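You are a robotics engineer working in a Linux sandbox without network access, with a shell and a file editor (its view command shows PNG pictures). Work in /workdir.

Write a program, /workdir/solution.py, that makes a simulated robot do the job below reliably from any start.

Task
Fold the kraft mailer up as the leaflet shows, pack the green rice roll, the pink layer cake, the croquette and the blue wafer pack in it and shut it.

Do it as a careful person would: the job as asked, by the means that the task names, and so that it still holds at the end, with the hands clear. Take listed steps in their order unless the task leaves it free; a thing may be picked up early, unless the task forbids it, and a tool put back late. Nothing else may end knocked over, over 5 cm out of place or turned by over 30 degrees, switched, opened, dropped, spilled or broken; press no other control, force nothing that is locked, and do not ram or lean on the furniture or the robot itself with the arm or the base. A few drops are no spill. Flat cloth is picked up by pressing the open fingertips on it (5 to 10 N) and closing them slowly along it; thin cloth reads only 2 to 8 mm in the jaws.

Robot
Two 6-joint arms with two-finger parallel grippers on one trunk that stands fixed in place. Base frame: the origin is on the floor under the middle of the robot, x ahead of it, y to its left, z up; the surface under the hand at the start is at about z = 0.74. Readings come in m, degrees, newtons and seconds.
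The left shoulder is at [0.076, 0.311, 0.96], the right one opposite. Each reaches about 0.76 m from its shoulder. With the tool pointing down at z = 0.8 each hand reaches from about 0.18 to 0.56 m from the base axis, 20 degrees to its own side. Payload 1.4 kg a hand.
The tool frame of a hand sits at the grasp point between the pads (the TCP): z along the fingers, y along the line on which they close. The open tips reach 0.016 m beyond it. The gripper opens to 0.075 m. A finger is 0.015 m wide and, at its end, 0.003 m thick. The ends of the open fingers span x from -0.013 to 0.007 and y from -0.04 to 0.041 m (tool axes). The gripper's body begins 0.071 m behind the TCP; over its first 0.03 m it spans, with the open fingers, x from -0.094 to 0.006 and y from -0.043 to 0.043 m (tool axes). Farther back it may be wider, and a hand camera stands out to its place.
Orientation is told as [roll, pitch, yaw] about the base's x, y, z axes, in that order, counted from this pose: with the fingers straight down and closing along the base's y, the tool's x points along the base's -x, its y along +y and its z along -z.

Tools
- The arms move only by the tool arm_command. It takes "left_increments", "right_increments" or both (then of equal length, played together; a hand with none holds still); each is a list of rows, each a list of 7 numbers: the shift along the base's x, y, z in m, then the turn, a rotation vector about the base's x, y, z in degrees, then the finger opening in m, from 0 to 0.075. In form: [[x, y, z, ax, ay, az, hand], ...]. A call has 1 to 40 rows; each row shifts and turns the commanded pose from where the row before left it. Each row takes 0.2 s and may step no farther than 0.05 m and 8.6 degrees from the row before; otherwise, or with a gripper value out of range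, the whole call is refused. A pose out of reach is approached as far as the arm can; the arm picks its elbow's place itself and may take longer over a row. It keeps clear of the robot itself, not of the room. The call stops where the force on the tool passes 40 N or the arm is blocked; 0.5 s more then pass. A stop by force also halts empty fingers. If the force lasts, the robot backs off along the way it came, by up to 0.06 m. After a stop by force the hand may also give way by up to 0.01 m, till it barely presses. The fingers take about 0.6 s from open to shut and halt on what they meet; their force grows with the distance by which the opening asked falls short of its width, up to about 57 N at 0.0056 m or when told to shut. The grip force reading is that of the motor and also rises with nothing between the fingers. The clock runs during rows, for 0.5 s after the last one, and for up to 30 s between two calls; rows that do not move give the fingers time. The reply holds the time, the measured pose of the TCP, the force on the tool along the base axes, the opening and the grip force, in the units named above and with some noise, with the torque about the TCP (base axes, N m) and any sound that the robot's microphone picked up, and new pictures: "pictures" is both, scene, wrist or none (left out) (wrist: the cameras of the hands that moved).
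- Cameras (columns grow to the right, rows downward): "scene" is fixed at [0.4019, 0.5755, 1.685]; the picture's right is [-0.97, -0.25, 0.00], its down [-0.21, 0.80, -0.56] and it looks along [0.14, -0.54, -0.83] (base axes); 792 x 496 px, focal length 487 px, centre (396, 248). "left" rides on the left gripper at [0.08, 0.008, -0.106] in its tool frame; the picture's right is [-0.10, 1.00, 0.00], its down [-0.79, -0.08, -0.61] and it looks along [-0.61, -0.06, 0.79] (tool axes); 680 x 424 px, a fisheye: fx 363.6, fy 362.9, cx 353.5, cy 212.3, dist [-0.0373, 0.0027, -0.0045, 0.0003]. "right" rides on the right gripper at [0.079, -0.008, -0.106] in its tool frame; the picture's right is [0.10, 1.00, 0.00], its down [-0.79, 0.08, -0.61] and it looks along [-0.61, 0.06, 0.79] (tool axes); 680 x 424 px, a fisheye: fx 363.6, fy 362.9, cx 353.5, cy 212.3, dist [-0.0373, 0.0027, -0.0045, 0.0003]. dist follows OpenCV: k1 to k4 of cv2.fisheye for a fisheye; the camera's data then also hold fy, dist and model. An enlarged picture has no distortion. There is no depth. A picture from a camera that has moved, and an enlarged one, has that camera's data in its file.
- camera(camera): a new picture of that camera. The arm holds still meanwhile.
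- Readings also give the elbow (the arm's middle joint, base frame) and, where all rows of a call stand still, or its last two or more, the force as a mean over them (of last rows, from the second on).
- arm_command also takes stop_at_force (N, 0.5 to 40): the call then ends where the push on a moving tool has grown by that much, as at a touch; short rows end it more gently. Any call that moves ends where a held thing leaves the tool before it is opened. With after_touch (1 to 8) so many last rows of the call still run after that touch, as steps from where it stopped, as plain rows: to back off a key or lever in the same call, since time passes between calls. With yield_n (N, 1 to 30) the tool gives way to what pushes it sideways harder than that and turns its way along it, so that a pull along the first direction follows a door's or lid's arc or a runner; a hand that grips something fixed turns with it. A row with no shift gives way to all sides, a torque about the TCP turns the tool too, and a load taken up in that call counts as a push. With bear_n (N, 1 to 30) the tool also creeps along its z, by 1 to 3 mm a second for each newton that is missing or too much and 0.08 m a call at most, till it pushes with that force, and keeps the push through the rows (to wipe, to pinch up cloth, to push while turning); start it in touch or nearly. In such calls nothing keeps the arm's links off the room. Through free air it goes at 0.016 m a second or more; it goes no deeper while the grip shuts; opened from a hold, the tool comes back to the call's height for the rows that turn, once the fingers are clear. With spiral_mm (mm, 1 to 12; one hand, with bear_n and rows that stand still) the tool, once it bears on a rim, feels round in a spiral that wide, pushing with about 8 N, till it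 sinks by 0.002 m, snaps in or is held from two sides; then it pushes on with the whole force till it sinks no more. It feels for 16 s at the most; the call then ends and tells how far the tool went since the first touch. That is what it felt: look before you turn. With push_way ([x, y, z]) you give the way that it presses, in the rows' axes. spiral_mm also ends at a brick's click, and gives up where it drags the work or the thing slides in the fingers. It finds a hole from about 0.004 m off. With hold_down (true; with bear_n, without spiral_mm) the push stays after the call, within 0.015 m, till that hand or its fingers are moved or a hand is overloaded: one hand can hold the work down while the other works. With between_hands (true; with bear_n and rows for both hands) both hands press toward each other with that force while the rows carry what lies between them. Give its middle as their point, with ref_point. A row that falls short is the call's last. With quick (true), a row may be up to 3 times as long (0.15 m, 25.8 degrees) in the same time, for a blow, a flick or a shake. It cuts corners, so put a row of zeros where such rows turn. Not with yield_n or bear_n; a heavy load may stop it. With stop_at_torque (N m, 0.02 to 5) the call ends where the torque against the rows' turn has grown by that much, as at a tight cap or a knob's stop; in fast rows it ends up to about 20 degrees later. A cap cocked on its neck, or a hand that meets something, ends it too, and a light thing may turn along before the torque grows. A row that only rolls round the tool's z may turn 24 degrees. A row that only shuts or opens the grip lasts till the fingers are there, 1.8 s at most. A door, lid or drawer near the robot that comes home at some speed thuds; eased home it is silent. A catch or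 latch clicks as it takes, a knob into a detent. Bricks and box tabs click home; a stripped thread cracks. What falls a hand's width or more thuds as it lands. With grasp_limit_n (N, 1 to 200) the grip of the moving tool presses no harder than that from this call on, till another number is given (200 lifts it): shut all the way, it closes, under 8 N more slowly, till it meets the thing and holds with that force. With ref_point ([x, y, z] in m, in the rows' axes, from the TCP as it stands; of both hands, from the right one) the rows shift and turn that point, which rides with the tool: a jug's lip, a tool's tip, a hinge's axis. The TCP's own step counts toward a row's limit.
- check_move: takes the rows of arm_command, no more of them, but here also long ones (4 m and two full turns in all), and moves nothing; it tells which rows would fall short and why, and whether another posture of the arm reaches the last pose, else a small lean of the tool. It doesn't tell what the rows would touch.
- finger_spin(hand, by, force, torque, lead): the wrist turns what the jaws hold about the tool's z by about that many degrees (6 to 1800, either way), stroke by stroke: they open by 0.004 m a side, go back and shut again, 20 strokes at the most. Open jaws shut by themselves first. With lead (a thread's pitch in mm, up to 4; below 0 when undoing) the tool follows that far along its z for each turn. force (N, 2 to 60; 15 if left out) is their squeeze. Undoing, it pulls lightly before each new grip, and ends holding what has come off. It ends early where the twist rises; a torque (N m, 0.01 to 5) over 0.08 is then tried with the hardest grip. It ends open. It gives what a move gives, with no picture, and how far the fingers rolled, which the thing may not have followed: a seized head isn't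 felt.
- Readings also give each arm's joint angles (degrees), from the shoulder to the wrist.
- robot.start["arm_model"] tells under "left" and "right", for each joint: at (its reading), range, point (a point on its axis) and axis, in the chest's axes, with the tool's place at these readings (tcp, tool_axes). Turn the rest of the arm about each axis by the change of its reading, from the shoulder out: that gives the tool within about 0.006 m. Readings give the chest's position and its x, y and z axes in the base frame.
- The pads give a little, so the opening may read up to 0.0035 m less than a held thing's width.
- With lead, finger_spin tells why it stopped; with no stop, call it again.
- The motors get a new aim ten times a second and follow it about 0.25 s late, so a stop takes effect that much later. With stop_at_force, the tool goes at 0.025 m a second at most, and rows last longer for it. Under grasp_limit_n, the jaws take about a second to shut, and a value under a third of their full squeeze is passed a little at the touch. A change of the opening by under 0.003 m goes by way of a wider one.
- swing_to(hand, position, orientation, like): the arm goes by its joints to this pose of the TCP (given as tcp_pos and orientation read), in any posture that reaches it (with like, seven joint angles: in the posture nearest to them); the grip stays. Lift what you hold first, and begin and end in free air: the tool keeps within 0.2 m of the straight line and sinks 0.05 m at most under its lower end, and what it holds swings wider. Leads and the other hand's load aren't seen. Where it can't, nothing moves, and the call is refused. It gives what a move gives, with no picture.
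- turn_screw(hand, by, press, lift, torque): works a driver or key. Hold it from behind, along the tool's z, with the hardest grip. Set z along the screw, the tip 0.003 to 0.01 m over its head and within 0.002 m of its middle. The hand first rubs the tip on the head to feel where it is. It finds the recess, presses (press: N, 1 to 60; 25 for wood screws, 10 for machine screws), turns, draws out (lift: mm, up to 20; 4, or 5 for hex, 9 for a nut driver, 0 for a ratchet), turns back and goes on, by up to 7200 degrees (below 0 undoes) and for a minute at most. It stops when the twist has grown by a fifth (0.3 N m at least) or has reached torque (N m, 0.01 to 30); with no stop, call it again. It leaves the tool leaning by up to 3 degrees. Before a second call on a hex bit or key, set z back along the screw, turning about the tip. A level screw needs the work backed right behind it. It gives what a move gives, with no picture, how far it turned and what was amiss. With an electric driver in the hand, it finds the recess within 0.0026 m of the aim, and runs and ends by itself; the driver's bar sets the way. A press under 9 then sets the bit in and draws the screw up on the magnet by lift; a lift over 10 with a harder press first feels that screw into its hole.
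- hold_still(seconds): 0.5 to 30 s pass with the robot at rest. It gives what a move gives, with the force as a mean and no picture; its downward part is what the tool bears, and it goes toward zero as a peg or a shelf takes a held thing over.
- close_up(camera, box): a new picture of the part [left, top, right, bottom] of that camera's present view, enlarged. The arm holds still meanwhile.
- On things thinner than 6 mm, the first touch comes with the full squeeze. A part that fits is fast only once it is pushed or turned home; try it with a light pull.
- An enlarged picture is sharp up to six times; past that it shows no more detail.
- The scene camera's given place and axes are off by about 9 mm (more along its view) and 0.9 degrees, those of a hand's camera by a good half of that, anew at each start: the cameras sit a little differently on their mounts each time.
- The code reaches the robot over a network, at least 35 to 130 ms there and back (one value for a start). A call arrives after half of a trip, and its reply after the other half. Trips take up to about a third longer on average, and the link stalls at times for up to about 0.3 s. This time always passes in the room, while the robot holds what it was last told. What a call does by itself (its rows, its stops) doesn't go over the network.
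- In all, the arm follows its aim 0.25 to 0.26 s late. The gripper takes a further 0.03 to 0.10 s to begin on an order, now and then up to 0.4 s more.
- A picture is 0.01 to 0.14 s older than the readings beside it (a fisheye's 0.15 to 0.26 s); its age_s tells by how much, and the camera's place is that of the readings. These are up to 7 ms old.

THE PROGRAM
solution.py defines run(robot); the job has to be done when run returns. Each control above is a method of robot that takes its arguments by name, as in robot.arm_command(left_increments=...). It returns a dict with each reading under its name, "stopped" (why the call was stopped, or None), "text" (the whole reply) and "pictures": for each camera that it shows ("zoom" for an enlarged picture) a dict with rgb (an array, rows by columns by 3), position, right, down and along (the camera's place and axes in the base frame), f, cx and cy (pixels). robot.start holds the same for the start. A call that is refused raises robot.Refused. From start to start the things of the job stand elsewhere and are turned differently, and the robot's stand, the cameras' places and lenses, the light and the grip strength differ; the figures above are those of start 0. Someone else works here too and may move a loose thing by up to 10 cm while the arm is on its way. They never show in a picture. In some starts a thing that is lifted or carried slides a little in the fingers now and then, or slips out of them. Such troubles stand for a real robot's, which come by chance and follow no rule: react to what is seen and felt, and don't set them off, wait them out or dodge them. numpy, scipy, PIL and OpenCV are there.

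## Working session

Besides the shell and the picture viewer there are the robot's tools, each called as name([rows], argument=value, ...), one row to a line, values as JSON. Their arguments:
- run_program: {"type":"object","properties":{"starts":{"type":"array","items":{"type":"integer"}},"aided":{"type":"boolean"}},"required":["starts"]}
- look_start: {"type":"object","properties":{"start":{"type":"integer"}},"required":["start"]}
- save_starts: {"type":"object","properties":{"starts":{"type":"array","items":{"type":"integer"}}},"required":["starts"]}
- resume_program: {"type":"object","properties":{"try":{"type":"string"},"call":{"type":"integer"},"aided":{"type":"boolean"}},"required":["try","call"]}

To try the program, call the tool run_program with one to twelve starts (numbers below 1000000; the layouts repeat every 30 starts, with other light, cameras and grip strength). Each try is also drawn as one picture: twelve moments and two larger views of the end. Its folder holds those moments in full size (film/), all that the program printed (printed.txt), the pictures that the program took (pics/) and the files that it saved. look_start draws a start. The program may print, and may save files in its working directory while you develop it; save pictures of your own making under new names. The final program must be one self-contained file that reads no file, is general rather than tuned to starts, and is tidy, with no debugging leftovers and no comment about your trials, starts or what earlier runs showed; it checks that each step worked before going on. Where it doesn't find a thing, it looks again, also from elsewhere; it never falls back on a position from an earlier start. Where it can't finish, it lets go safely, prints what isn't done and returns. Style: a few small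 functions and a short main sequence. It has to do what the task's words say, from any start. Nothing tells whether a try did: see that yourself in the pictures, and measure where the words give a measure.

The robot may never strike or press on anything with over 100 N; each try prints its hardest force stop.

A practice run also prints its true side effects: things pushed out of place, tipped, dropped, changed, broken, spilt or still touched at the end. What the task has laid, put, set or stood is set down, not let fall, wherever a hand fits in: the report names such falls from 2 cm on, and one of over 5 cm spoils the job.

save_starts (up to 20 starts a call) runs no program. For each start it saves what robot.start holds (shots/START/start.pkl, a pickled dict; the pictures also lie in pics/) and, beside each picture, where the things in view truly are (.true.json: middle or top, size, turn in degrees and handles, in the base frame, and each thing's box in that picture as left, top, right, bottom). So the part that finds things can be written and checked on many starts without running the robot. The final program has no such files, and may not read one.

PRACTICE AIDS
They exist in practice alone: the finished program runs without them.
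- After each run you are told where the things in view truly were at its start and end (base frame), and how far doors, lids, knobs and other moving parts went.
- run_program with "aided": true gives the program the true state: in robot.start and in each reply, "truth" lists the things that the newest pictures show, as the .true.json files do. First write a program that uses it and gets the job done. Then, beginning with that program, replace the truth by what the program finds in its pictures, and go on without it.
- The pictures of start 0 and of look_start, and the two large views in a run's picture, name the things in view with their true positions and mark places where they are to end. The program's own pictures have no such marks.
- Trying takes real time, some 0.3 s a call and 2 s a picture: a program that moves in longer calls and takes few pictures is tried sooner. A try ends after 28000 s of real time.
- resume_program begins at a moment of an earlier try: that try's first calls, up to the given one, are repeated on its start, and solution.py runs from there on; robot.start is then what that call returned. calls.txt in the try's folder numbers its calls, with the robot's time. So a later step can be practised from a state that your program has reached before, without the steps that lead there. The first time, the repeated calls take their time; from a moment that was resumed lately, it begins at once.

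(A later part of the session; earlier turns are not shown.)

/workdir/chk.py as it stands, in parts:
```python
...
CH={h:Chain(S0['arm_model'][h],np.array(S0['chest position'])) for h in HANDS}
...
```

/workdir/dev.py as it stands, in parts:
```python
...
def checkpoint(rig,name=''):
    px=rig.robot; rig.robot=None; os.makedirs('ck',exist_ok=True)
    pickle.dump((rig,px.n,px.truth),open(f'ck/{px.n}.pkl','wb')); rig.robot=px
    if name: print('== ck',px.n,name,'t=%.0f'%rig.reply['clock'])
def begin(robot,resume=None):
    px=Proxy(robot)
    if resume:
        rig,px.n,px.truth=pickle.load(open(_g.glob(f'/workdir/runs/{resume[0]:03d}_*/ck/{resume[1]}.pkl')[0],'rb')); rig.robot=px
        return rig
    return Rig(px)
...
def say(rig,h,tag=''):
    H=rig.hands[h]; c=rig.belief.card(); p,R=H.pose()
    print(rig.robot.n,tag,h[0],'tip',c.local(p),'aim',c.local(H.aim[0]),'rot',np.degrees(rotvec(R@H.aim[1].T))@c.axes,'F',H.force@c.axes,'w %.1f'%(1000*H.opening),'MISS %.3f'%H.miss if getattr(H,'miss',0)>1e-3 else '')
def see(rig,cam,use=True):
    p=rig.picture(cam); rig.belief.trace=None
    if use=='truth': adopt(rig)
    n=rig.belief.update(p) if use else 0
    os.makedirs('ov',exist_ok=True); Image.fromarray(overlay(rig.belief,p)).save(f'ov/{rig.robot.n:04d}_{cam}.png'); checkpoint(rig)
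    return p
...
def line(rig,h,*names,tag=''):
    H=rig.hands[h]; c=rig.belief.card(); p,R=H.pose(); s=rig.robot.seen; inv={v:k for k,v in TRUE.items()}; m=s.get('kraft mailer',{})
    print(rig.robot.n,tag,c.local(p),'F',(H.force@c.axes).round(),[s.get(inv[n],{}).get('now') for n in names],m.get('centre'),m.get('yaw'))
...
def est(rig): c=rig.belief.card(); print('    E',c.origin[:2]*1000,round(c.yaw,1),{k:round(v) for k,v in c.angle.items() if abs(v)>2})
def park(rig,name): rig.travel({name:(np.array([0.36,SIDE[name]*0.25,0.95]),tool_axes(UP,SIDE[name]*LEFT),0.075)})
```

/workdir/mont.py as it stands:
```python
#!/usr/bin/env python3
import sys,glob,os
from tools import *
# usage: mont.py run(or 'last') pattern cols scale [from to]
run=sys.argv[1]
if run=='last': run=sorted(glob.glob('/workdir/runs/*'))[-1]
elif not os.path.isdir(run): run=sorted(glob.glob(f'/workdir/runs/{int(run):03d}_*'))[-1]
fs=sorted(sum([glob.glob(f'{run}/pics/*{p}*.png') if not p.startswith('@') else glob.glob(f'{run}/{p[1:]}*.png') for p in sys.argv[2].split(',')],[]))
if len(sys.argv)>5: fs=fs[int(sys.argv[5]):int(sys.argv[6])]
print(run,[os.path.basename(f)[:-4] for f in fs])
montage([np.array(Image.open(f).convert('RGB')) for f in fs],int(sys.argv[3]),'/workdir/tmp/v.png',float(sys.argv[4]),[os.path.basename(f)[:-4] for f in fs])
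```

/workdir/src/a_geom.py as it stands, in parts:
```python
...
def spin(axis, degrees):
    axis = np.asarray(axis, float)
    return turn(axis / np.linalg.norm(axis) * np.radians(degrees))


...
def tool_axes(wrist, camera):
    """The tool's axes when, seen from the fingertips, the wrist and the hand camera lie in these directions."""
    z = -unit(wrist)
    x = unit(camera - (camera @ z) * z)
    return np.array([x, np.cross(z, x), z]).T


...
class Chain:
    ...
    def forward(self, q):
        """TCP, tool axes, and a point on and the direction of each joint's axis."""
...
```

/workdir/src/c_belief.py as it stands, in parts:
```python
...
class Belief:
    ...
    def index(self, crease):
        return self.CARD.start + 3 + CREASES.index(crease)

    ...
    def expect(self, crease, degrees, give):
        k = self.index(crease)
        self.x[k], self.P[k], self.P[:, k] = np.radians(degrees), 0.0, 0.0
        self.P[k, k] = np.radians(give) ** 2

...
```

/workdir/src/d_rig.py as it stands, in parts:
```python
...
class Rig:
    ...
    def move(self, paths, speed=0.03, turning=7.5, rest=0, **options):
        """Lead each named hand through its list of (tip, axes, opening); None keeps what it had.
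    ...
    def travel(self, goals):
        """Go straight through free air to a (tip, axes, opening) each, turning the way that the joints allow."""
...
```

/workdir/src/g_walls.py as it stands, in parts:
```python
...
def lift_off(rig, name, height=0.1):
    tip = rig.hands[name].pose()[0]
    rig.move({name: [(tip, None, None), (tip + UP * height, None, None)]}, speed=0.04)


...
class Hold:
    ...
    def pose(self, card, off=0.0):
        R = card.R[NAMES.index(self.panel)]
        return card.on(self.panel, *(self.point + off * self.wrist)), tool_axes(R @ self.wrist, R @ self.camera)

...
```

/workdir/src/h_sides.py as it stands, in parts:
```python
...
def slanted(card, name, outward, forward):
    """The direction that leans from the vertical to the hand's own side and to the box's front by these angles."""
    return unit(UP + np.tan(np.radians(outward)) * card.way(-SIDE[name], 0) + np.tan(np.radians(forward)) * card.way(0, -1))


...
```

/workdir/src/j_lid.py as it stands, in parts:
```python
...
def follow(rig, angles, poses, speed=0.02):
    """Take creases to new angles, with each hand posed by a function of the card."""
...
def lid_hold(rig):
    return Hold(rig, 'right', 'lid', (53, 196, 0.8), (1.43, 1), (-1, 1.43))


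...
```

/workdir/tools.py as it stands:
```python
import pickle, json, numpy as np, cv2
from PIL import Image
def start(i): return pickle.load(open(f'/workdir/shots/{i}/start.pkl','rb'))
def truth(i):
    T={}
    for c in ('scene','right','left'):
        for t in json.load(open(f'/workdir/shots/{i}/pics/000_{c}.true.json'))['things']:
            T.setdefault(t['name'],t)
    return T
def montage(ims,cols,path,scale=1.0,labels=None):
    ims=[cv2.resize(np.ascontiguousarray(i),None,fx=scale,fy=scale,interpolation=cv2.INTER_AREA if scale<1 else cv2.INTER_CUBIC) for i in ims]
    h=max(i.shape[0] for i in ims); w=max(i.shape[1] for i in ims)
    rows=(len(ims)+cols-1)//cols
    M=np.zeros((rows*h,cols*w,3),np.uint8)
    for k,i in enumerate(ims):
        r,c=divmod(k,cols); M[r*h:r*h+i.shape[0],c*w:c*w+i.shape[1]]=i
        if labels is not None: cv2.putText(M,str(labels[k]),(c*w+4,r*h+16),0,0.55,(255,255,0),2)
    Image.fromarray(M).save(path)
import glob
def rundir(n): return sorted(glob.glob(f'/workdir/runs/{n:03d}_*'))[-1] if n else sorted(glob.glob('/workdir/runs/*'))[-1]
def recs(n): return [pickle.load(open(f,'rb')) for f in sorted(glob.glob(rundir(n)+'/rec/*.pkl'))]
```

```bash
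cd /workdir; ls runs/066_start15/ov runs/066_start15/pics; python3 mont.py 66 @ov/ 3 0.8; cat runs/066_start15/printed.txt | head -40
```

```text
runs/066_start15/ov:
0192_left.png
0193_right.png
0196_scene.png
0198_scene.png
0200_scene.png
0201_left.png
0203_scene.png

runs/066_start15/pics:
234_scene.json
234_scene.png
236_left.json
236_left.png
237_right.json
237_right.png
240_scene.json
240_scene.png
242_scene.json
242_scene.png
244_scene.json
244_scene.png
245_left.json
245_left.png
247_scene.json
247_scene.png
/workdir/runs/066_start15 ['0192_left', '0193_right', '0196_scene', '0198_scene', '0200_scene', '0201_left', '0203_scene']
    E [453.5   4. ] -96.0 {'front': 91, 'back': 89, 'lid': 44, 'front ear L': 85, 'back ear L': 90, 'outer L': 90, 'top L': 90, 'inner L': 90, 'wing L': 88, 'front ear R': 86, 'back ear R': 91, 'outer R': 91, 'top R': 90, 'inner R': 90, 'wing R': 172}
196 60 [-14.5 -41.7 150.7] F [-2. -2.  4.] [48.0, 7.0, 88.0, 172.1, 88.3, 90.3] [0.455, 0.001, 0.741] -93.0
198 118 [-16.9 -16.1 130.2] F [ 1. -0.  4.] [48.6, 6.5, 88.0, 172.0, 88.3, 90.3] [0.458, 0.001, 0.741] -94.0
200 70 [-16.7 -25.4  89.6] F [ 0. -0.  2.] [73.0, 1.5, 88.6, 172.0, None, 90.3] [0.455, 0.002, 0.741] -94.0
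201 70 [-16.7 -25.4  89.6] F [ 0. -0.  2.] [73.0, 1.5, 88.6, 172.0, None, 90.3] [0.455, 0.002, 0.741] -94.0
203 L off [-19.6 -83.4 137. ] F [ 0.  0. -2.] [72.9, 1.5, 88.6, 172.0, 88.4, 90.3] [0.449, 0.004, 0.741] -92.0
== ck 203 tuck in t=336
```

View /workdir/tmp/v.png

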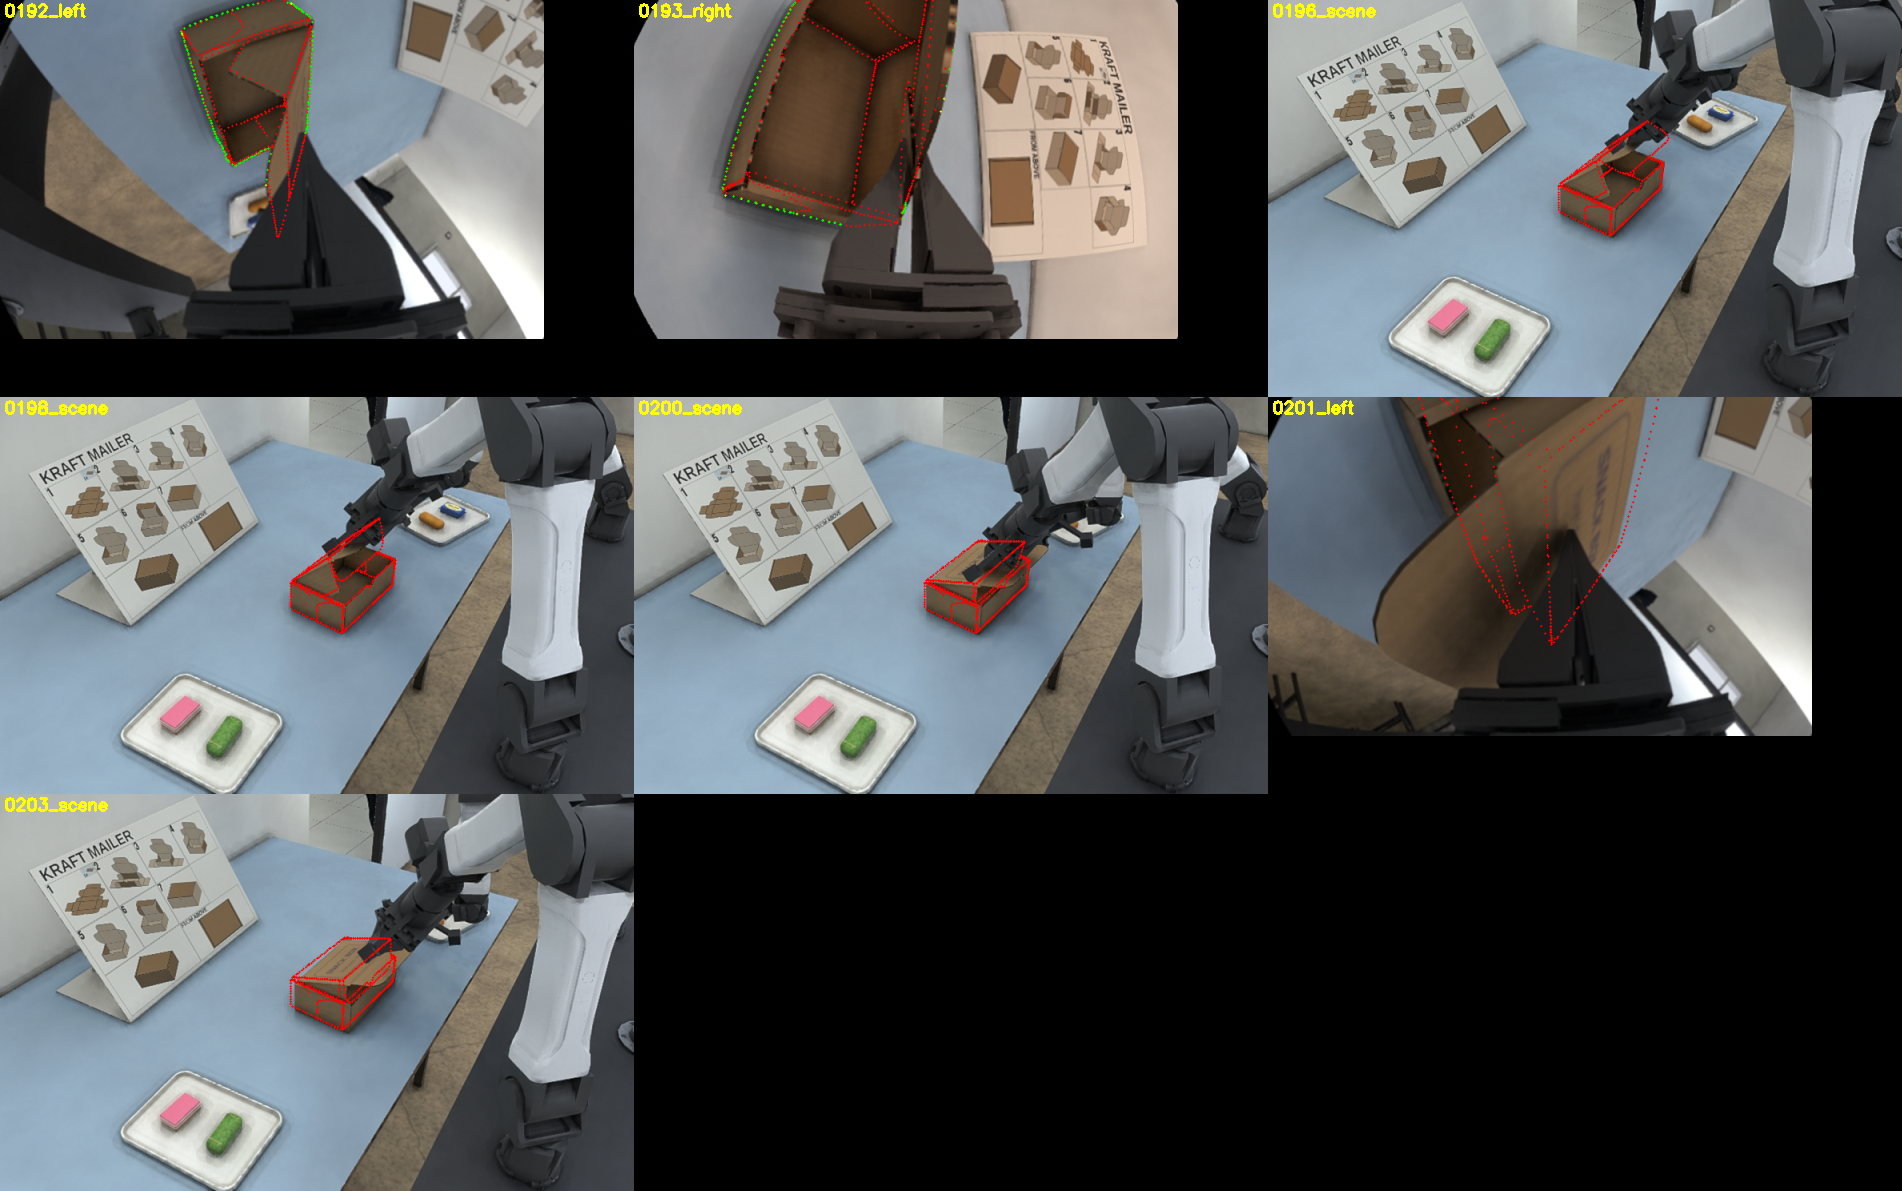

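```bash
cd /workdir; cat > solution.py <<'E'
import sys
sys.path.insert(0,'/workdir')
from dev import *
def run(robot):
    rig=begin(robot,(65,190)); b=rig.belief
    def show(t,h='right',cam='scene'): see(rig,cam,False); line(rig,h,'lid','tuck','wing L','wing R','back','front',tag=t); say(rig,h)
    h=lid_hold(rig); card=b.card(); hand=rig.hands['right']
    B=tool_axes(slanted(card,'left',25,28),card.way(-1,0))
    rig.travel({'left':(card.at(-130,-30,210),B,0.0)}); see(rig,'left'); see(rig,'right'); est(rig); card=b.card()
    k=NAMES.index('lid'); tip,axes=hand.aim; tip,axes=(tip-card.t[k])@card.R[k],card.R[k].T@axes
    keep=lambda c:(c.R[k]@tip+c.t[k],c.R[k]@axes,0.0)
    def tuck(c):
        a=c.angle['tuck']; lever=np.interp(a,[80,118],[47,36]); m=np.interp(a,[0,60,120],[150,190,210])
        return c.on('tuck',-15,233.8+lever,-3),B,0.0,m/lever*c.R[NAMES.index('tuck')][:,2]
    rig.move({'left':[(card.on('tuck',-15,280,-35),B,0.0),(card.on('tuck',-15,280,-10),B,0.0)]})
    for a in (20,40,60,80,100,118):
        follow(rig,{'tuck':a},{'left':tuck}); show(str(a),'left')
    checkpoint(rig,'tuck bent')
    follow(rig,{'lid':70},{'left':tuck,'right':keep}); show('70','left'); show('70','left','left')
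    card=b.card()
    rig.move({'left':[(card.on('tuck',-20,264,-25),None,None),(card.at(-20,-85,135),None,None)]}); b.expect('tuck',100,1); show('L off','left')
    checkpoint(rig,'tuck in')
E
```

```text
(no output)
```

resume_program(try="065_start15", call=190, aided=true)

```text
start 15: the program ran to its end; ended at 341 s after 21 calls; force stops 0; side effects: order box lid is still touched; order box right dust is still touched; picture: runs/067_start15/film.png
truly, at the start (base frame, m): kraft mailer middle [0.432, 0.083, 0.741], turned -72.0 degrees; green rice roll middle [0.443, 0.393, 0.754], turned -84.0 degrees; kraft mailer inside top [0.436, 0.085, 0.742], turned -72.0 degrees; pink layer cake middle [0.523, 0.396, 0.754], turned -93.0 degrees; croquette middle [0.41, -0.343, 0.754], turned 159.0 degrees; blue wafer pack middle [0.385, -0.419, 0.753], turned 168.0 degrees; kraft mailer left outer wall middle [0.394, 0.2, 0.741], turned to -0.0 degrees (shut 90.0, open 0.0); kraft mailer left front ear middle [0.313, 0.166, 0.741], turned to -0.0 degrees (shut 90.0, open 0.0); kraft mailer left wall top middle [0.384, 0.232, 0.741], turned to 0.0 degrees (shut 90.0, open 0.0); kraft mailer left inner wall middle [0.374, 0.263, 0.741], turned to 0.0 degrees (shut 90.0, open 0.0); kraft mailer right front ear middle [0.384, -0.053, 0.741], turned to -0.0 degrees (shut 90.0, open 0.0); kraft mailer front wall middle [0.348, 0.056, 0.741], turned to 0.0 degrees (shut 90.0, open 0.0); kraft mailer left back ear middle [0.48, 0.22, 0.741], turned to 0.0 degrees (shut 90.0, open 0.0); kraft mailer back wall middle [0.517, 0.111, 0.741], turned to -0.0 degrees (shut 90.0, open 0.0); kraft mailer right wall top middle [0.48, -0.065, 0.741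], turned to 0.0 degrees (shut 90.0, open 0.0); kraft mailer right inner wall middle [0.49, -0.096, 0.741], turned to 0.0 degrees (shut 90.0, open 0.0)
truly, at the end (base frame, m): kraft mailer middle [0.458, 0.002, 0.742], turned -95.0 degrees; green rice roll middle [0.443, 0.393, 0.754], turned -84.0 degrees; kraft mailer inside top [0.462, 0.001, 0.743], turned -95.0 degrees; pink layer cake middle [0.523, 0.396, 0.754], turned -93.0 degrees; croquette middle [0.41, -0.343, 0.754], turned 159.0 degrees; kraft mailer right lid wing middle [0.456, -0.059, 0.818], turned to 172.0 degrees (shut 90.0, open 0.0); kraft mailer right wall top middle [0.45, -0.088, 0.803], turned to 89.0 degrees (shut 90.0, open 0.0); kraft mailer tuck flap middle [0.382, 0.007, 0.842], turned to 10.4 degrees (shut 90.0, open 0.0); kraft mailer right front ear middle [0.419, -0.085, 0.77], turned to 89.5 degrees (shut 90.0, open 0.0); kraft mailer right outer wall middle [0.45, -0.09, 0.772], turned to 89.6 degrees (shut 90.0, open 0.0); kraft mailer lid middle [0.464, 0.001, 0.821], turned to 74.1 degrees (shut 90.0, open 0.0); kraft mailer front wall middle [0.4, 0.006, 0.773], turned to 90.3 degrees (shut 90.0, open 0.0); kraft mailer back wall middle [0.517, -0.003, 0.773], turned to 88.3 degrees (shut 90.0, open 0.0); kraft mailer left lid wing middle [0.462, 0.085, 0.8], turned to 88.6 degrees (shut 90.0, open 0.0); kraft mailer left wall top middle [0.466, 0.091, 0.805], turned to 86.9 degrees (shut 90.0, open 0.0); kraft mailer left front ear middle [0.434, 0.094, 0.772], turned to 89.5 degrees (shut 90.0, open 0.0)
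truly, parts that move: kraft mailer left outer wall turns from 90 (shut) to 0 (open) degrees: -0 at the start, -0 to 89.6 on the way, 89.6 at the end; kraft mailer left front ear turns from 90 (shut) to 0 (open) degrees: -0 at the start, -0 to 89.5 on the way, 89.5 at the end; kraft mailer left wall top turns from 90 (shut) to 0 (open) degrees: 0 at the start, 0 to 86.9 on the way, 86.9 at the end; kraft mailer left inner wall turns from 90 (shut) to 0 (open) degrees: 0 at the start, 0 to 92.5 on the way, 92.5 at the end; kraft mailer right front ear turns from 90 (shut) to 0 (open) degrees: -0 at the start, -0 to 89.5 on the way, 89.5 at the end; kraft mailer front wall turns from 90 (shut) to 0 (open) degrees: 0 at the start, 0 to 90.3 on the way, 90.3 at the end; kraft mailer left back ear turns from 90 (shut) to 0 (open) degrees: 0 at the start, 0 to 0 on the way, 0 at the end; kraft mailer back wall turns from 90 (shut) to 0 (open) degrees: -0 at the start, -0 to 88.3 on the way, 88.3 at the end
    E [453.5   4.2] -96.0 {'front': 91, 'back': 89, 'lid': 44, 'front ear L': 85, 'back ear L': 90, 'outer L': 90, 'top L': 90, 'inner L': 90, 'wing L': 88, 'front ear R': 86, 'back ear R': 91, 'outer R': 91, 'top R': 90, 'inner R': 90, 'wing R': 172}
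196 20 [-12.7 -59.8 167.6] F [-0.  2.  4.] [46.7, 11.3, 87.9, 172.1, 88.3, 90.3] [0.456, 0.004, 0.743] -94.0
196  l tip [-12.7 -59.8 167.6] aim [-15.  -59.5 169.7] rot [ 0.1 -0.5 -0.2] F [-0.5  2.4  4.3] w 0.0 
198 40 [-11.5 -59.8 158.3] F [-3. -1.  4.] [47.8, 16.4, 88.0, 172.1, 88.3, 90.3] [0.455, 0.002, 0.741] -94.0
198  l tip [-11.5 -59.8 158.3] aim [-15.  -65.2 154.4] rot [ 1.5 -0.7  0.3] F [-2.9 -1.   3.8] w 0.0 
200 60 [ -9.7 -53.1 148.1] F [0. 1. 5.] [48.2, 25.3, 88.0, 172.1, 88.3, 90.3] [0.455, 0.002, 0.741] -93.0
200  l tip [ -9.7 -53.1 148.1] aim [-15.  -65.4 138.1] rot [ 3.2 -1.3  0.8] F [0.1 0.7 4.8] w 0.0 
202 80 [ -8.2 -38.3 142.8] F [-2. -1.  4.] [48.6, 16.7, 88.0, 172.1, 88.3, 90.3] [0.455, 0.002, 0.741] -93.0
202  l tip [ -8.2 -38.3 142.8] aim [-15.  -59.9 122.7] rot [ 5.6 -1.9  0.8] F [-2.1 -1.3  4.3] w 0.0 
204 100 [ -9.8 -25.8 138.1] F [-1. -5.  6.] [49.0, 10.4, 88.0, 172.0, 88.3, 90.3] [0.459, 0.001, 0.741] -94.0
204  l tip [ -9.8 -25.8 138.1] aim [-15.  -46.  114.7] rot [ 5.3 -1.4  1. ] F [-1.1 -4.7  5.9] w 0.0 
206 118 [ -8.8 -14.7 138.2] F [ -2. -11.   5.] [49.3, 10.4, 88.0, 172.0, 88.3, 90.3] [0.468, -0.002, 0.741] -97.0
206  l tip [ -8.8 -14.7 138.2] aim [-15.  -33.4 112.7] rot [ 4.8 -1.4  0.7] F [ -2.3 -10.6   4.8] w 0.0 
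== ck 206 tuck bent t=336
208 70 [ -7.9 -25.9  95.5] F [ 1. -4.  7.] [75.0, 10.4, 88.7, 172.0, 88.3, 90.3] [0.479, -0.01, 0.741] -99.0
208  l tip [ -7.9 -25.9  95.5] aim [-15.  -46.   67.2] rot [ 4.6 -1.3  0.8] F [ 0.6 -3.9  7.1] w 0.0 
209 70 [ -7.9 -25.9  95.5] F [ 1. -4.  7.] [75.0, 10.4, 88.7, 172.0, 88.3, 90.3] [0.479, -0.01, 0.741] -99.0
209  l tip [ -7.9 -25.9  95.5] aim [-15.  -46.   67.2] rot [ 4.6 -1.3  0.8] F [ 0.6 -3.9  7.1] w 0.0 
211 L off [-18.2 -85.3 136.8] F [ 0.  2. -2.] [74.1, 10.4, 88.6, 172.0, 88.3, 90.3] [0.458, 0.002, 0.742] -95.0
211  l tip [-18.2 -85.3 136.8] aim [-20. -85. 135.] rot [ 0.1 -0.2  0.1] F [ 0.1  2.3 -1.7] w 0.0 
== ck 211 tuck in t=341
```

```bash
cd /workdir; cat > solution.py <<'E'
import sys
sys.path.insert(0,'/workdir')
from dev import *
def run(robot):
    rig=begin(robot,(65,190)); b=rig.belief
    def show(t,h='right',cam='scene'): see(rig,cam,False); line(rig,h,'lid','tuck','wing L','wing R','back','front',tag=t)
    h=lid_hold(rig); card=b.card(); hand=rig.hands['right']; L=rig.hands['left']
    B=tool_axes(slanted(card,'left',25,28),card.way(-1,0))
    rig.travel({'left':(card.at(-130,-30,210),B,0.0)}); see(rig,'left'); see(rig,'right'); est(rig); card=b.card()
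    k=NAMES.index('lid'); tip,axes=hand.aim; tip,axes=(tip-card.t[k])@card.R[k],card.R[k].T@axes
    kt=NAMES.index('tuck'); force=np.array([0,0,4.0])
    rig.move({'left':[(card.on('tuck',-5,280,-35),B,0.0),(card.on('tuck',-5,280,-10),B,0.0)]})
    for lid,a in [(44,a) for a in range(10,111,10)]+[(46,116),(52,116),(58,116),(64,116),(70,112)]:
        b.expect('tuck',a,4); b.expect('lid',lid,3); c=b.card(); lever=np.interp(a,[80,118],[47,36])
        goal=c.on('tuck',-5,233.8+lever,-3)
        for _ in range(3):
            push=c.R[kt]@force
            rig.move({'left':[(goal,B,0.0,push)],'right':[(c.R[k]@tip+c.t[k],c.R[k]@axes,0.0,-push*[1,1,0.7])]})
            err=(goal-L.pose()[0])@c.R[kt]; err[0]=0
            force=np.clip(force+200*err,[0,-4,0],[0,4,12])
            if np.linalg.norm(err)<0.004: break
        show('%d %d %s %s'%(lid,a,force,err*1000),'left')
    checkpoint(rig,'tuck bent')
    show('70','left','left')
    card=b.card()
    rig.move({'left':[(card.on('tuck',-5,264,-25),None,None),(card.at(-20,-85,135),None,None)],'right':[(None,None,None)]}); b.expect('tuck',100,1); show('L off','left')
    checkpoint(rig,'tuck in')
E
```

```text
(no output)
```

resume_program(try="065_start15", call=190, aided=true)

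```text
start 15: the program ran to its end; ended at 354 s after 46 calls; force stops 0; side effects: order box lid is still touched; order box right dust is still touched; picture: runs/068_start15/film.png
truly, at the start (base frame, m): kraft mailer middle [0.432, 0.083, 0.741], turned -72.0 degrees; green rice roll middle [0.443, 0.393, 0.754], turned -84.0 degrees; kraft mailer inside top [0.436, 0.085, 0.742], turned -72.0 degrees; pink layer cake middle [0.523, 0.396, 0.754], turned -93.0 degrees; croquette middle [0.41, -0.343, 0.754], turned 159.0 degrees; blue wafer pack middle [0.385, -0.419, 0.753], turned 168.0 degrees; kraft mailer left outer wall middle [0.394, 0.2, 0.741], turned to -0.0 degrees (shut 90.0, open 0.0); kraft mailer left front ear middle [0.313, 0.166, 0.741], turned to -0.0 degrees (shut 90.0, open 0.0); kraft mailer left wall top middle [0.384, 0.232, 0.741], turned to 0.0 degrees (shut 90.0, open 0.0); kraft mailer left inner wall middle [0.374, 0.263, 0.741], turned to 0.0 degrees (shut 90.0, open 0.0); kraft mailer right front ear middle [0.384, -0.053, 0.741], turned to -0.0 degrees (shut 90.0, open 0.0); kraft mailer front wall middle [0.348, 0.056, 0.741], turned to 0.0 degrees (shut 90.0, open 0.0); kraft mailer left back ear middle [0.48, 0.22, 0.741], turned to 0.0 degrees (shut 90.0, open 0.0); kraft mailer back wall middle [0.517, 0.111, 0.741], turned to -0.0 degrees (shut 90.0, open 0.0); kraft mailer right wall top middle [0.48, -0.065, 0.741], turned to 0.0 degrees (shut 90.0, open 0.0); kraft mailer right inner wall middle [0.49, -0.096, 0.741], turned to 0.0 degrees (shut 90.0, open 0.0)
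truly, at the end (base frame, m): kraft mailer middle [0.453, 0.006, 0.743], turned -94.0 degrees; green rice roll middle [0.443, 0.393, 0.754], turned -84.0 degrees; kraft mailer inside top [0.457, 0.005, 0.744], turned -94.0 degrees; pink layer cake middle [0.523, 0.396, 0.754], turned -93.0 degrees; croquette middle [0.41, -0.343, 0.754], turned 159.0 degrees; kraft mailer right lid wing middle [0.452, -0.056, 0.82], turned to 172.0 degrees (shut 90.0, open 0.0); kraft mailer right wall top middle [0.446, -0.085, 0.803], turned to 88.9 degrees (shut 90.0, open 0.0); kraft mailer right inner wall middle [0.446, -0.082, 0.773], turned to 90.4 degrees (shut 90.0, open 0.0); kraft mailer right outer wall middle [0.446, -0.087, 0.772], turned to 89.6 degrees (shut 90.0, open 0.0); kraft mailer right front ear middle [0.414, -0.082, 0.771], turned to 89.5 degrees (shut 90.0, open 0.0); kraft mailer lid middle [0.459, 0.004, 0.824], turned to 72.2 degrees (shut 90.0, open 0.0); kraft mailer tuck flap middle [0.402, 0.008, 0.815], turned to 100.6 degrees (shut 90.0, open 0.0); kraft mailer front wall middle [0.395, 0.01, 0.774], turned to 89.8 degrees (shut 90.0, open 0.0); kraft mailer back wall middle [0.512, 0.001, 0.774], turned to 88.5 degrees (shut 90.0, open 0.0); kraft mailer left lid wing middle [0.457, 0.089, 0.804], turned to 88.6 degrees (shut 90.0, open 0.0); kraft mailer left wall top middle [0.46, 0.094, 0.807], turned to 86.8 degrees (shut 90.0, open 0.0)
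truly, parts that move: kraft mailer left outer wall turns from 90 (shut) to 0 (open) degrees: -0 at the start, -0 to 89.6 on the way, 89.6 at the end; kraft mailer left front ear turns from 90 (shut) to 0 (open) degrees: -0 at the start, -0 to 89.5 on the way, 89.5 at the end; kraft mailer left wall top turns from 90 (shut) to 0 (open) degrees: 0 at the start, 0 to 86.9 on the way, 86.8 at the end; kraft mailer left inner wall turns from 90 (shut) to 0 (open) degrees: 0 at the start, 0 to 92.5 on the way, 92.5 at the end; kraft mailer right front ear turns from 90 (shut) to 0 (open) degrees: -0 at the start, -0 to 89.5 on the way, 89.5 at the end; kraft mailer front wall turns from 90 (shut) to 0 (open) degrees: 0 at the start, 0 to 90.3 on the way, 89.8 at the end; kraft mailer left back ear turns from 90 (shut) to 0 (open) degrees: 0 at the start, 0 to 0 on the way, 0 at the end; kraft mailer back wall turns from 90 (shut) to 0 (open) degrees: -0 at the start, -0 to 88.5 on the way, 88.5 at the end
.  1. -1.] [46.7, 5.8, 87.9, 172.1, 88.3, 90.3] [0.458, 0.003, 0.743] -94.0
201 44 20 [0.  0.8 2.3] [0.  0.2 2.8] [ -2.6 -58.1 172.1] F [-0.  1.  1.] [46.8, 6.7, 87.9, 172.1, 88.3, 90.3] [0.458, 0.003, 0.743] -94.0
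203 44 30 [0.  0.8 3.1] [0.  0.4 3.9] [ -1.9 -61.6 165.9] F [1. 2. 3.] [47.2, 13.3, 87.9, 172.1, 88.3, 90.3] [0.457, 0.003, 0.743] -94.0
206 44 40 [0.  1.7 4. ] [ 0.   1.3 -0.3] [ -0.4 -64.1 153.9] F [-3.  1.  3.] [47.8, 26.0, 88.0, 172.1, 88.3, 90.3] [0.457, 0.002, 0.742] -94.0
208 44 50 [0.  1.8 3.3] [ 0.   0.1 -3.7] [ -1.1 -65.7 142.4] F [-1. -1.  3.] [48.0, 42.3, 88.0, 172.1, 88.3, 90.3] [0.457, 0.002, 0.741] -94.0
210 44 60 [0.  1.6 2.7] [ 0.  -0.6 -2.9] [ -1.9 -65.4 135. ] F [0. 0. 4.] [48.0, 53.1, 88.0, 172.1, 88.3, 90.3] [0.457, 0.002, 0.741] -94.0
212 44 70 [0.  1.3 2.2] [ 0.  -1.7 -2.4] [ -2.1 -64.  127.2] F [-0. -2.  3.] [48.1, 63.9, 88.0, 172.1, 88.3, 90.3] [0.457, 0.002, 0.741] -94.0
214 44 80 [0.  1.  1.9] [ 0.  -1.6 -1.3] [ -1.9 -60.6 120.7] F [ 0. -3.  2.] [48.1, 75.7, 88.0, 172.0, 88.4, 90.3] [0.458, 0.002, 0.741] -94.0
217 44 90 [ 0.  -0.4  1.7] [ 0.  -2.9 -0.4] [ -2.9 -55.  115.5] F [-2. -3.  1.] [47.9, 86.8, 88.0, 172.0, 88.4, 90.3] [0.459, 0.002, 0.741] -94.0
219 44 100 [ 0.  -1.   2.1] [ 0.  -3.2  2.1] [ -3.5 -49.6 113.3] F [-1. -5.  1.] [47.6, 93.8, 88.0, 172.0, 88.4, 90.3] [0.46, 0.002, 0.742] -95.0
222 44 110 [ 0.  -1.9  3.2] [ 0.  -0.5  2.1] [ -4.7 -41.1 113.5] F [3. 0. 1.] [47.1, 106.7, 87.9, 172.0, 88.4, 90.3] [0.46, 0.004, 0.743] -96.0
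224 46 116 [ 0.  -1.6  3.7] [0.  1.4 2.5] [ -5.2 -38.4 111.5] F [-1. -6.  0.] [48.6, 114.1, 88.0, 172.0, 88.4, 90.3] [0.46, 0.004, 0.743] -96.0
227 52 116 [ 0.  -0.   3.5] [ 0.   2.  -0.4] [ -7.1 -40.  101. ] F [ 0. -0.  2.] [54.5, 120.5, 88.1, 172.0, None, 90.3] [0.458, 0.004, 0.743] -96.0
229 58 116 [0.  0.3 3.4] [ 0.   1.6 -0.4] [ -8.  -43.5  90.1] F [ 0. -1.  1.] [60.2, 122.6, 88.3, 172.0, None, 90.3] [0.457, 0.005, 0.743] -95.0
231 64 116 [0.  0.5 3.4] [ 0.   0.8 -0. ] [ -8.9 -46.1  78.4] F [-0. -2.  0.] [66.1, 124.9, 88.4, 172.0, None, 90.3] [0.455, 0.005, 0.744] -95.0
233 70 112 [0.  0.5 3.4] [ 0.   0.1 -0.1] [ -9.5 -49.6  65.5] F [ 0. -0.  2.] [71.9, 124.2, 88.6, 172.0, None, 90.3] [0.453, 0.006, 0.743] -94.0
== ck 233 tuck bent t=352
234 70 [ -9.5 -49.6  65.5] F [ 0. -0.  2.] [71.9, 124.2, 88.6, 172.0, None, 90.3] [0.453, 0.006, 0.743] -94.0
236 L off [-16.9 -85.8 136.8] F [-1. -0. -4.] [72.2, 100.6, 88.6, 172.0, 88.5, 89.8] [0.453, 0.006, 0.743] -94.0
== ck 236 tuck in t=354
```

```bash
cd /workdir; cat > solution.py <<'E'
import sys
sys.path.insert(0,'/workdir')
from dev import *
def run(robot):
    rig=begin(robot,(68,236)); b=rig.belief
    def show(t,h='right',cam='scene'): see(rig,cam,False); line(rig,h,'lid','tuck','wing L','wing R','back','front',tag=t)
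    hand=rig.hands['right']; L=rig.hands['left']; card=b.card()
    A=tool_axes(slanted(card,'left',20,0),card.way(-1,0))
    rig.move({'left':[(card.on('lid',-15,195,-40),A,0.0)]}); see(rig,'left'); est(rig); card=b.card()
    rig.move({'left':[(card.on('lid',-15,195,-8),A,0.0),(card.on('lid',-15,195,-2),A,0.0,-1.5*UP)]},speed=0.01); show('L on','left')
    tip,axes=hand.aim; lid=card.R[NAMES.index('lid')]; pivot=tip+lid[:,0]*0.030
    R=spin(lid[:,1],1)
    sign=np.sign((R@(-axes[:,2]))[2]+axes[2,2])
    path=[]
    for a,g in ((0,0.004),(7,0.009),(14,0.015),(22,0.022)):
        R=spin(lid[:,1],sign*a); path.append((pivot+R@(tip-pivot),R@axes,g))
    rig.move({'right':path},turning=4); show('open')
    tip,axes=hand.aim
    for d in (0.02,0.04,0.06,0.1):
        rig.move({'right':[(tip-d*axes[:,2],None,None)]},speed=0.015); show('out %g'%d)
    checkpoint(rig,'R out')
    park(rig,'right')
    follow(rig,{'lid':90},{'left':lambda c:(c.on('lid',-15,195,-2),A,0.0,-3*UP)}); show('90','left')
    rig.move({'left':[(None,None,None,-8*UP)]},rest=2); show('8N','left')
    lift_off(rig,'left'); show('off','left'); park(rig,'left'); robot.hold_still(seconds=5); show('end','left')
E
```

```text
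(no output)
```

resume_program(try="068_start15", call=236, aided=true)

```text
start 15: the program ran to its end; ended at 382 s after 24 calls; force stops 0; side effects: none; picture: runs/069_start15/film.png
truly, at the start (base frame, m): kraft mailer middle [0.432, 0.083, 0.741], turned -72.0 degrees; green rice roll middle [0.443, 0.393, 0.754], turned -84.0 degrees; kraft mailer inside top [0.436, 0.085, 0.742], turned -72.0 degrees; pink layer cake middle [0.523, 0.396, 0.754], turned -93.0 degrees; croquette middle [0.41, -0.343, 0.754], turned 159.0 degrees; blue wafer pack middle [0.385, -0.419, 0.753], turned 168.0 degrees; kraft mailer left outer wall middle [0.394, 0.2, 0.741], turned to -0.0 degrees (shut 90.0, open 0.0); kraft mailer left front ear middle [0.313, 0.166, 0.741], turned to -0.0 degrees (shut 90.0, open 0.0); kraft mailer left wall top middle [0.384, 0.232, 0.741], turned to 0.0 degrees (shut 90.0, open 0.0); kraft mailer left inner wall middle [0.374, 0.263, 0.741], turned to 0.0 degrees (shut 90.0, open 0.0); kraft mailer right front ear middle [0.384, -0.053, 0.741], turned to -0.0 degrees (shut 90.0, open 0.0); kraft mailer front wall middle [0.348, 0.056, 0.741], turned to 0.0 degrees (shut 90.0, open 0.0); kraft mailer left back ear middle [0.48, 0.22, 0.741], turned to 0.0 degrees (shut 90.0, open 0.0); kraft mailer back wall middle [0.517, 0.111, 0.741], turned to -0.0 degrees (shut 90.0, open 0.0); kraft mailer right wall top middle [0.48, -0.065, 0.741], turned to 0.0 degrees (shut 90.0, open 0.0); kraft mailer right inner wall middle [0.49, -0.096, 0.741], turned to 0.0 degrees (shut 90.0, open 0.0)
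truly, at the end (base frame, m): green rice roll middle [0.443, 0.393, 0.754], turned -84.0 degrees; pink layer cake middle [0.523, 0.396, 0.754], turned -93.0 degrees; croquette middle [0.41, -0.343, 0.754], turned 159.0 degrees; blue wafer pack middle [0.385, -0.419, 0.753], turned 168.0 degrees; kraft mailer right wall top middle [0.431, -0.1, 0.803], turned to 88.9 degrees (shut 90.0, open 0.0); kraft mailer right outer wall middle [0.43, -0.103, 0.772], turned to 89.6 degrees (shut 90.0, open 0.0); kraft mailer right inner wall middle [0.431, -0.098, 0.773], turned to 90.4 degrees (shut 90.0, open 0.0); kraft mailer left wall top middle [0.45, 0.078, 0.803], turned to 86.8 degrees (shut 90.0, open 0.0); snack tray middle [0.398, -0.381, 0.745], turned 162.0 degrees; kraft mailer left outer wall middle [0.45, 0.08, 0.772], turned to 89.6 degrees (shut 90.0, open 0.0); kraft mailer left lid wing middle [0.452, 0.072, 0.778], turned to 89.1 degrees (shut 90.0, open 0.0); kraft mailer left inner wall middle [0.45, 0.075, 0.773], turned to 92.5 degrees (shut 90.0, open 0.0); kraft mailer left back ear middle [0.483, 0.074, 0.771], turned to 89.5 degrees (shut 90.0, open 0.0); kraft mailer lid middle [0.443, -0.012, 0.801], turned to 93.6 degrees (shut 90.0, open 0.0); snack tray middle [0.483, 0.395, 0.745], turned -88.0 degrees; kraft mailer front wall middle [0.383, -0.005, 0.772], turned to 89.8 degrees (shut 90.0, open 0.0)
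truly, parts that move: kraft mailer left outer wall turns from 90 (shut) to 0 (open) degrees: -0 at the start, -0 to 89.6 on the way, 89.6 at the end; kraft mailer left front ear turns from 90 (shut) to 0 (open) degrees: -0 at the start, -0 to -0 on the way, -0 at the end; kraft mailer left wall top turns from 90 (shut) to 0 (open) degrees: 0 at the start, 0 to 86.9 on the way, 86.8 at the end; kraft mailer left inner wall turns from 90 (shut) to 0 (open) degrees: 0 at the start, 0 to 92.5 on the way, 92.5 at the end; kraft mailer right front ear turns from 90 (shut) to 0 (open) degrees: -0 at the start, -0 to 89.5 on the way, 89.5 at the end; kraft mailer front wall turns from 90 (shut) to 0 (open) degrees: 0 at the start, 0 to 90.3 on the way, 89.8 at the end; kraft mailer left back ear turns from 90 (shut) to 0 (open) degrees: 0 at the start, 0 to 89.5 on the way, 89.5 at the end; kraft mailer back wall turns from 90 (shut) to 0 (open) degrees: -0 at the start, -0 to 88.5 on the way, 88.5 at the end
    E [451.1   5.5] -95.7 {'front': 91, 'back': 89, 'lid': 68, 'tuck': 100, 'front ear L': 85, 'back ear L': 90, 'outer L': 90, 'top L': 90, 'inner L': 90, 'wing L': 88, 'front ear R': 86, 'back ear R': 91, 'outer R': 91, 'top R': 90, 'inner R': 90, 'wing R': 172}
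240 L on [-14.5 -12.6  90.4] F [-0.  2.  1.] [72.2, 100.6, 88.6, 172.0, 88.5, 89.8] [0.453, 0.006, 0.743] -94.0
242 open [ 59.3 -13.8  83.5] F [1. 0. 0.] [70.2, 101.2, 88.5, 137.7, 88.5, 89.8] [0.455, 0.009, 0.741] -94.0
244 out 0.02 [ 77.3 -25.7  84.3] F [-2.  2. -3.] [69.1, 101.4, 88.5, 137.2, None, 89.8] [0.443, -0.009, 0.741] -96.0
246 out 0.04 [ 93.3 -33.6  94.5] F [-2.  3. -3.] [66.5, 101.9, 88.5, 114.1, 88.5, None] [0.441, -0.011, 0.741] -96.0
248 out 0.06 [108.3 -40.7 105.6] F [-2.  2. -4.] [66.5, 101.9, 88.5, 103.3, 88.5, None] [0.441, -0.011, 0.741] -96.0
250 out 0.1 [139.2 -56.2 124.6] F [-1.  1. -3.] [66.5, 101.9, 88.5, 103.3, 88.5, 89.8] [0.44, -0.011, 0.741] -96.0
== ck 250 R out t=365
253 90 [-14.2 -19.9  60.2] F [-0.  1.  2.] [93.2, 86.2, 89.1, 103.3, 88.5, 89.8] [0.44, -0.011, 0.741] -96.0
255 8N [-14.8 -19.9  58.8] F [-0. -1.  6.] [93.6, 85.8, 89.1, 103.3, 88.5, 89.8] [0.44, -0.011, 0.741] -96.0
257 off [-14.3 -21.2 160.5] F [-0.  1. -1.] [93.6, 85.8, 89.1, None, 88.5, 89.8] [0.44, -0.011, 0.741] -96.0
259 end [-233.6 -116.6  210.9] F [ 1. -2. -1.] [None, None, 89.1, 103.3, None, None] [0.44, -0.011, 0.741] -96.0
```

```bash
cd /workdir; ls runs/069_start15/film | tail -4; python3 mont.py 69 scene 3 0.8 7 10
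```

```text
08_371s.png
09_374s.png
10_382s.png
11_382s.png
/workdir/runs/069_start15 ['300_scene', '302_scene', '304_scene']
```

View /workdir/runs/069_start15/film.png

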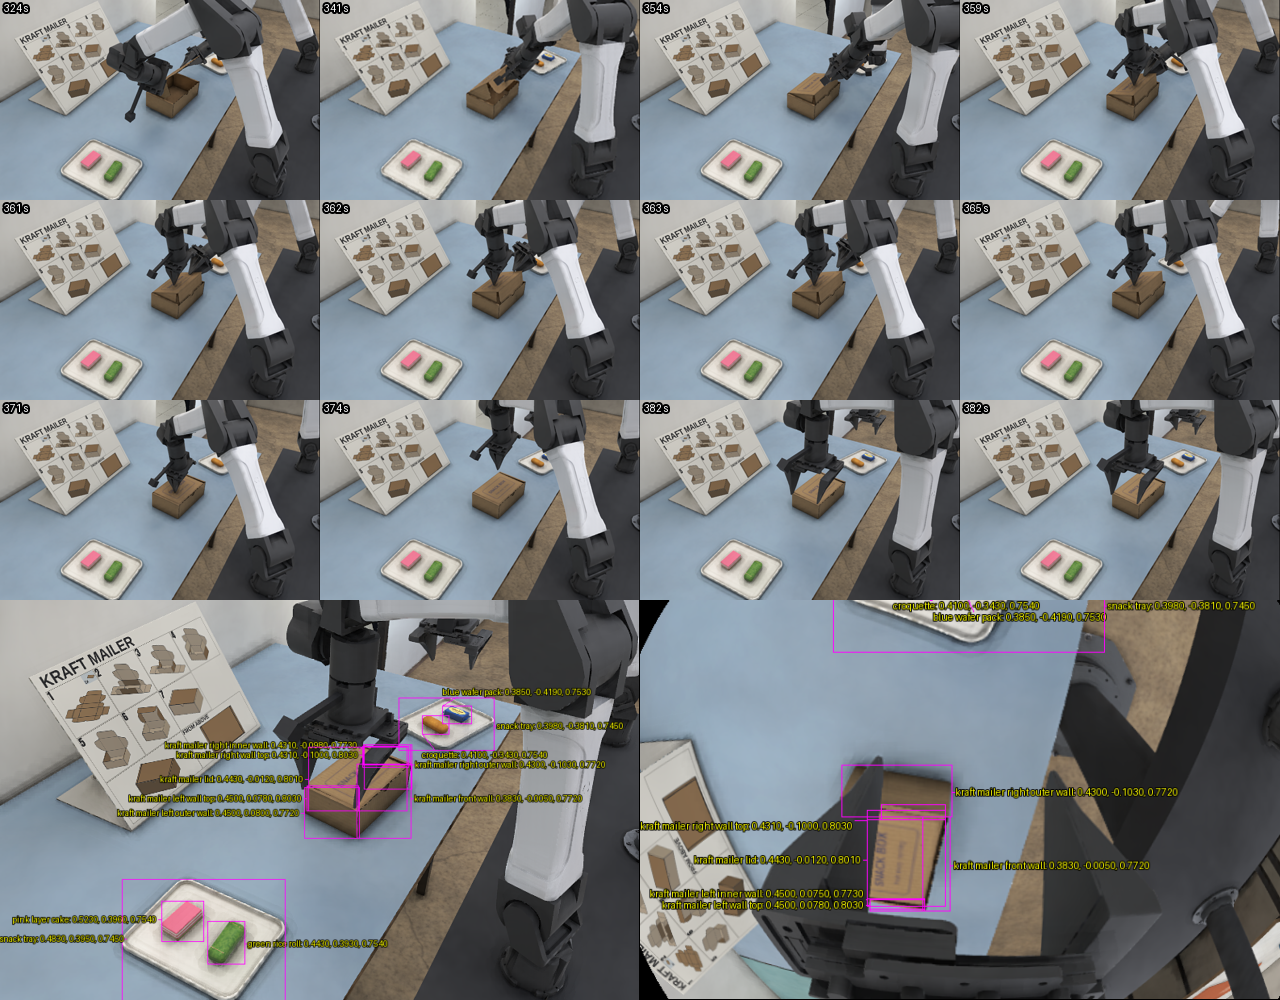

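```bash
cd /workdir; cat tools.py; cat > t10.py <<'E'
from chk import *
from tools import truth
ch=CH['right']; p,R,P,A=ch.forward(ch.zero); print(((P-p)@R*1000).round(),np.degrees(ch.limits).round(), P[1])
for s in range(30):
    T={}
    for cam in ('scene','left','right'):
        for t in truth(s,cam): T[t['name']]=t
    out=[]
    for n,h in (('green rice roll','left'),('pink layer cake','left'),('croquette','right'),('blue wafer pack','right')):
        if n not in T: out.append('   missing        '); continue
        t=T[n]; c=np.array(t['centre']); d=c[:2]-[0.06,SIDE[h]*0.3]
        rel=(t['yaw']-np.degrees(np.arctan2(d[1],d[0]))+90)%180-90
        out.append('%.2f,%5.2f d%.2f r%3d'%(c[0],c[1],np.linalg.norm(d),rel))
    print(s,' | '.join(out))
print(T['croquette'])
E
python3 t10.py
```

```text
import pickle, json, numpy as np, cv2
from PIL import Image
def start(i): return pickle.load(open(f'/workdir/shots/{i}/start.pkl','rb'))
def truth(i):
    T={}
    for c in ('scene','right','left'):
        for t in json.load(open(f'/workdir/shots/{i}/pics/000_{c}.true.json'))['things']:
            T.setdefault(t['name'],t)
    return T
def montage(ims,cols,path,scale=1.0,labels=None):
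    ims=[cv2.resize(np.ascontiguousarray(i),None,fx=scale,fy=scale,interpolation=cv2.INTER_AREA if scale<1 else cv2.INTER_CUBIC) for i in ims]
    h=max(i.shape[0] for i in ims); w=max(i.shape[1] for i in ims)
    rows=(len(ims)+cols-1)//cols
    M=np.zeros((rows*h,cols*w,3),np.uint8)
    for k,i in enumerate(ims):
        r,c=divmod(k,cols); M[r*h:r*h+i.shape[0],c*w:c*w+i.shape[1]]=i
        if labels is not None: cv2.putText(M,str(labels[k]),(c*w+4,r*h+16),0,0.55,(255,255,0),2)
    Image.fromarray(M).save(path)
import glob
def rundir(n): return sorted(glob.glob(f'/workdir/runs/{n:03d}_*'))[-1] if n else sorted(glob.glob('/workdir/runs/*'))[-1]
def recs(n): return [pickle.load(open(f,'rb')) for f in sorted(glob.glob(rundir(n)+'/rec/*.pkl'))]
[[ 248. -171.   30.]
 [ 231. -160.  -10.]
 [ 173. -126. -266.]
 [ -44.    0. -240.]
 [ -78.   20. -166.]
 [ -44.   -0. -131.]] [[-148.  173.]
 [ -88.  118.]
 [   2.  175.]
 [ -88.   88.]
 [   2.  178.]
 [-118.  118.]] [ 0.1 -0.3  1. ]Traceback (most recent call last):
  File "/workdir/t10.py", line 7, in <module>
    for t in truth(s,cam): T[t['name']]=t
             ~~~~~^^^^^^^
TypeError: truth() takes 1 positional argument but 2 were given
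```

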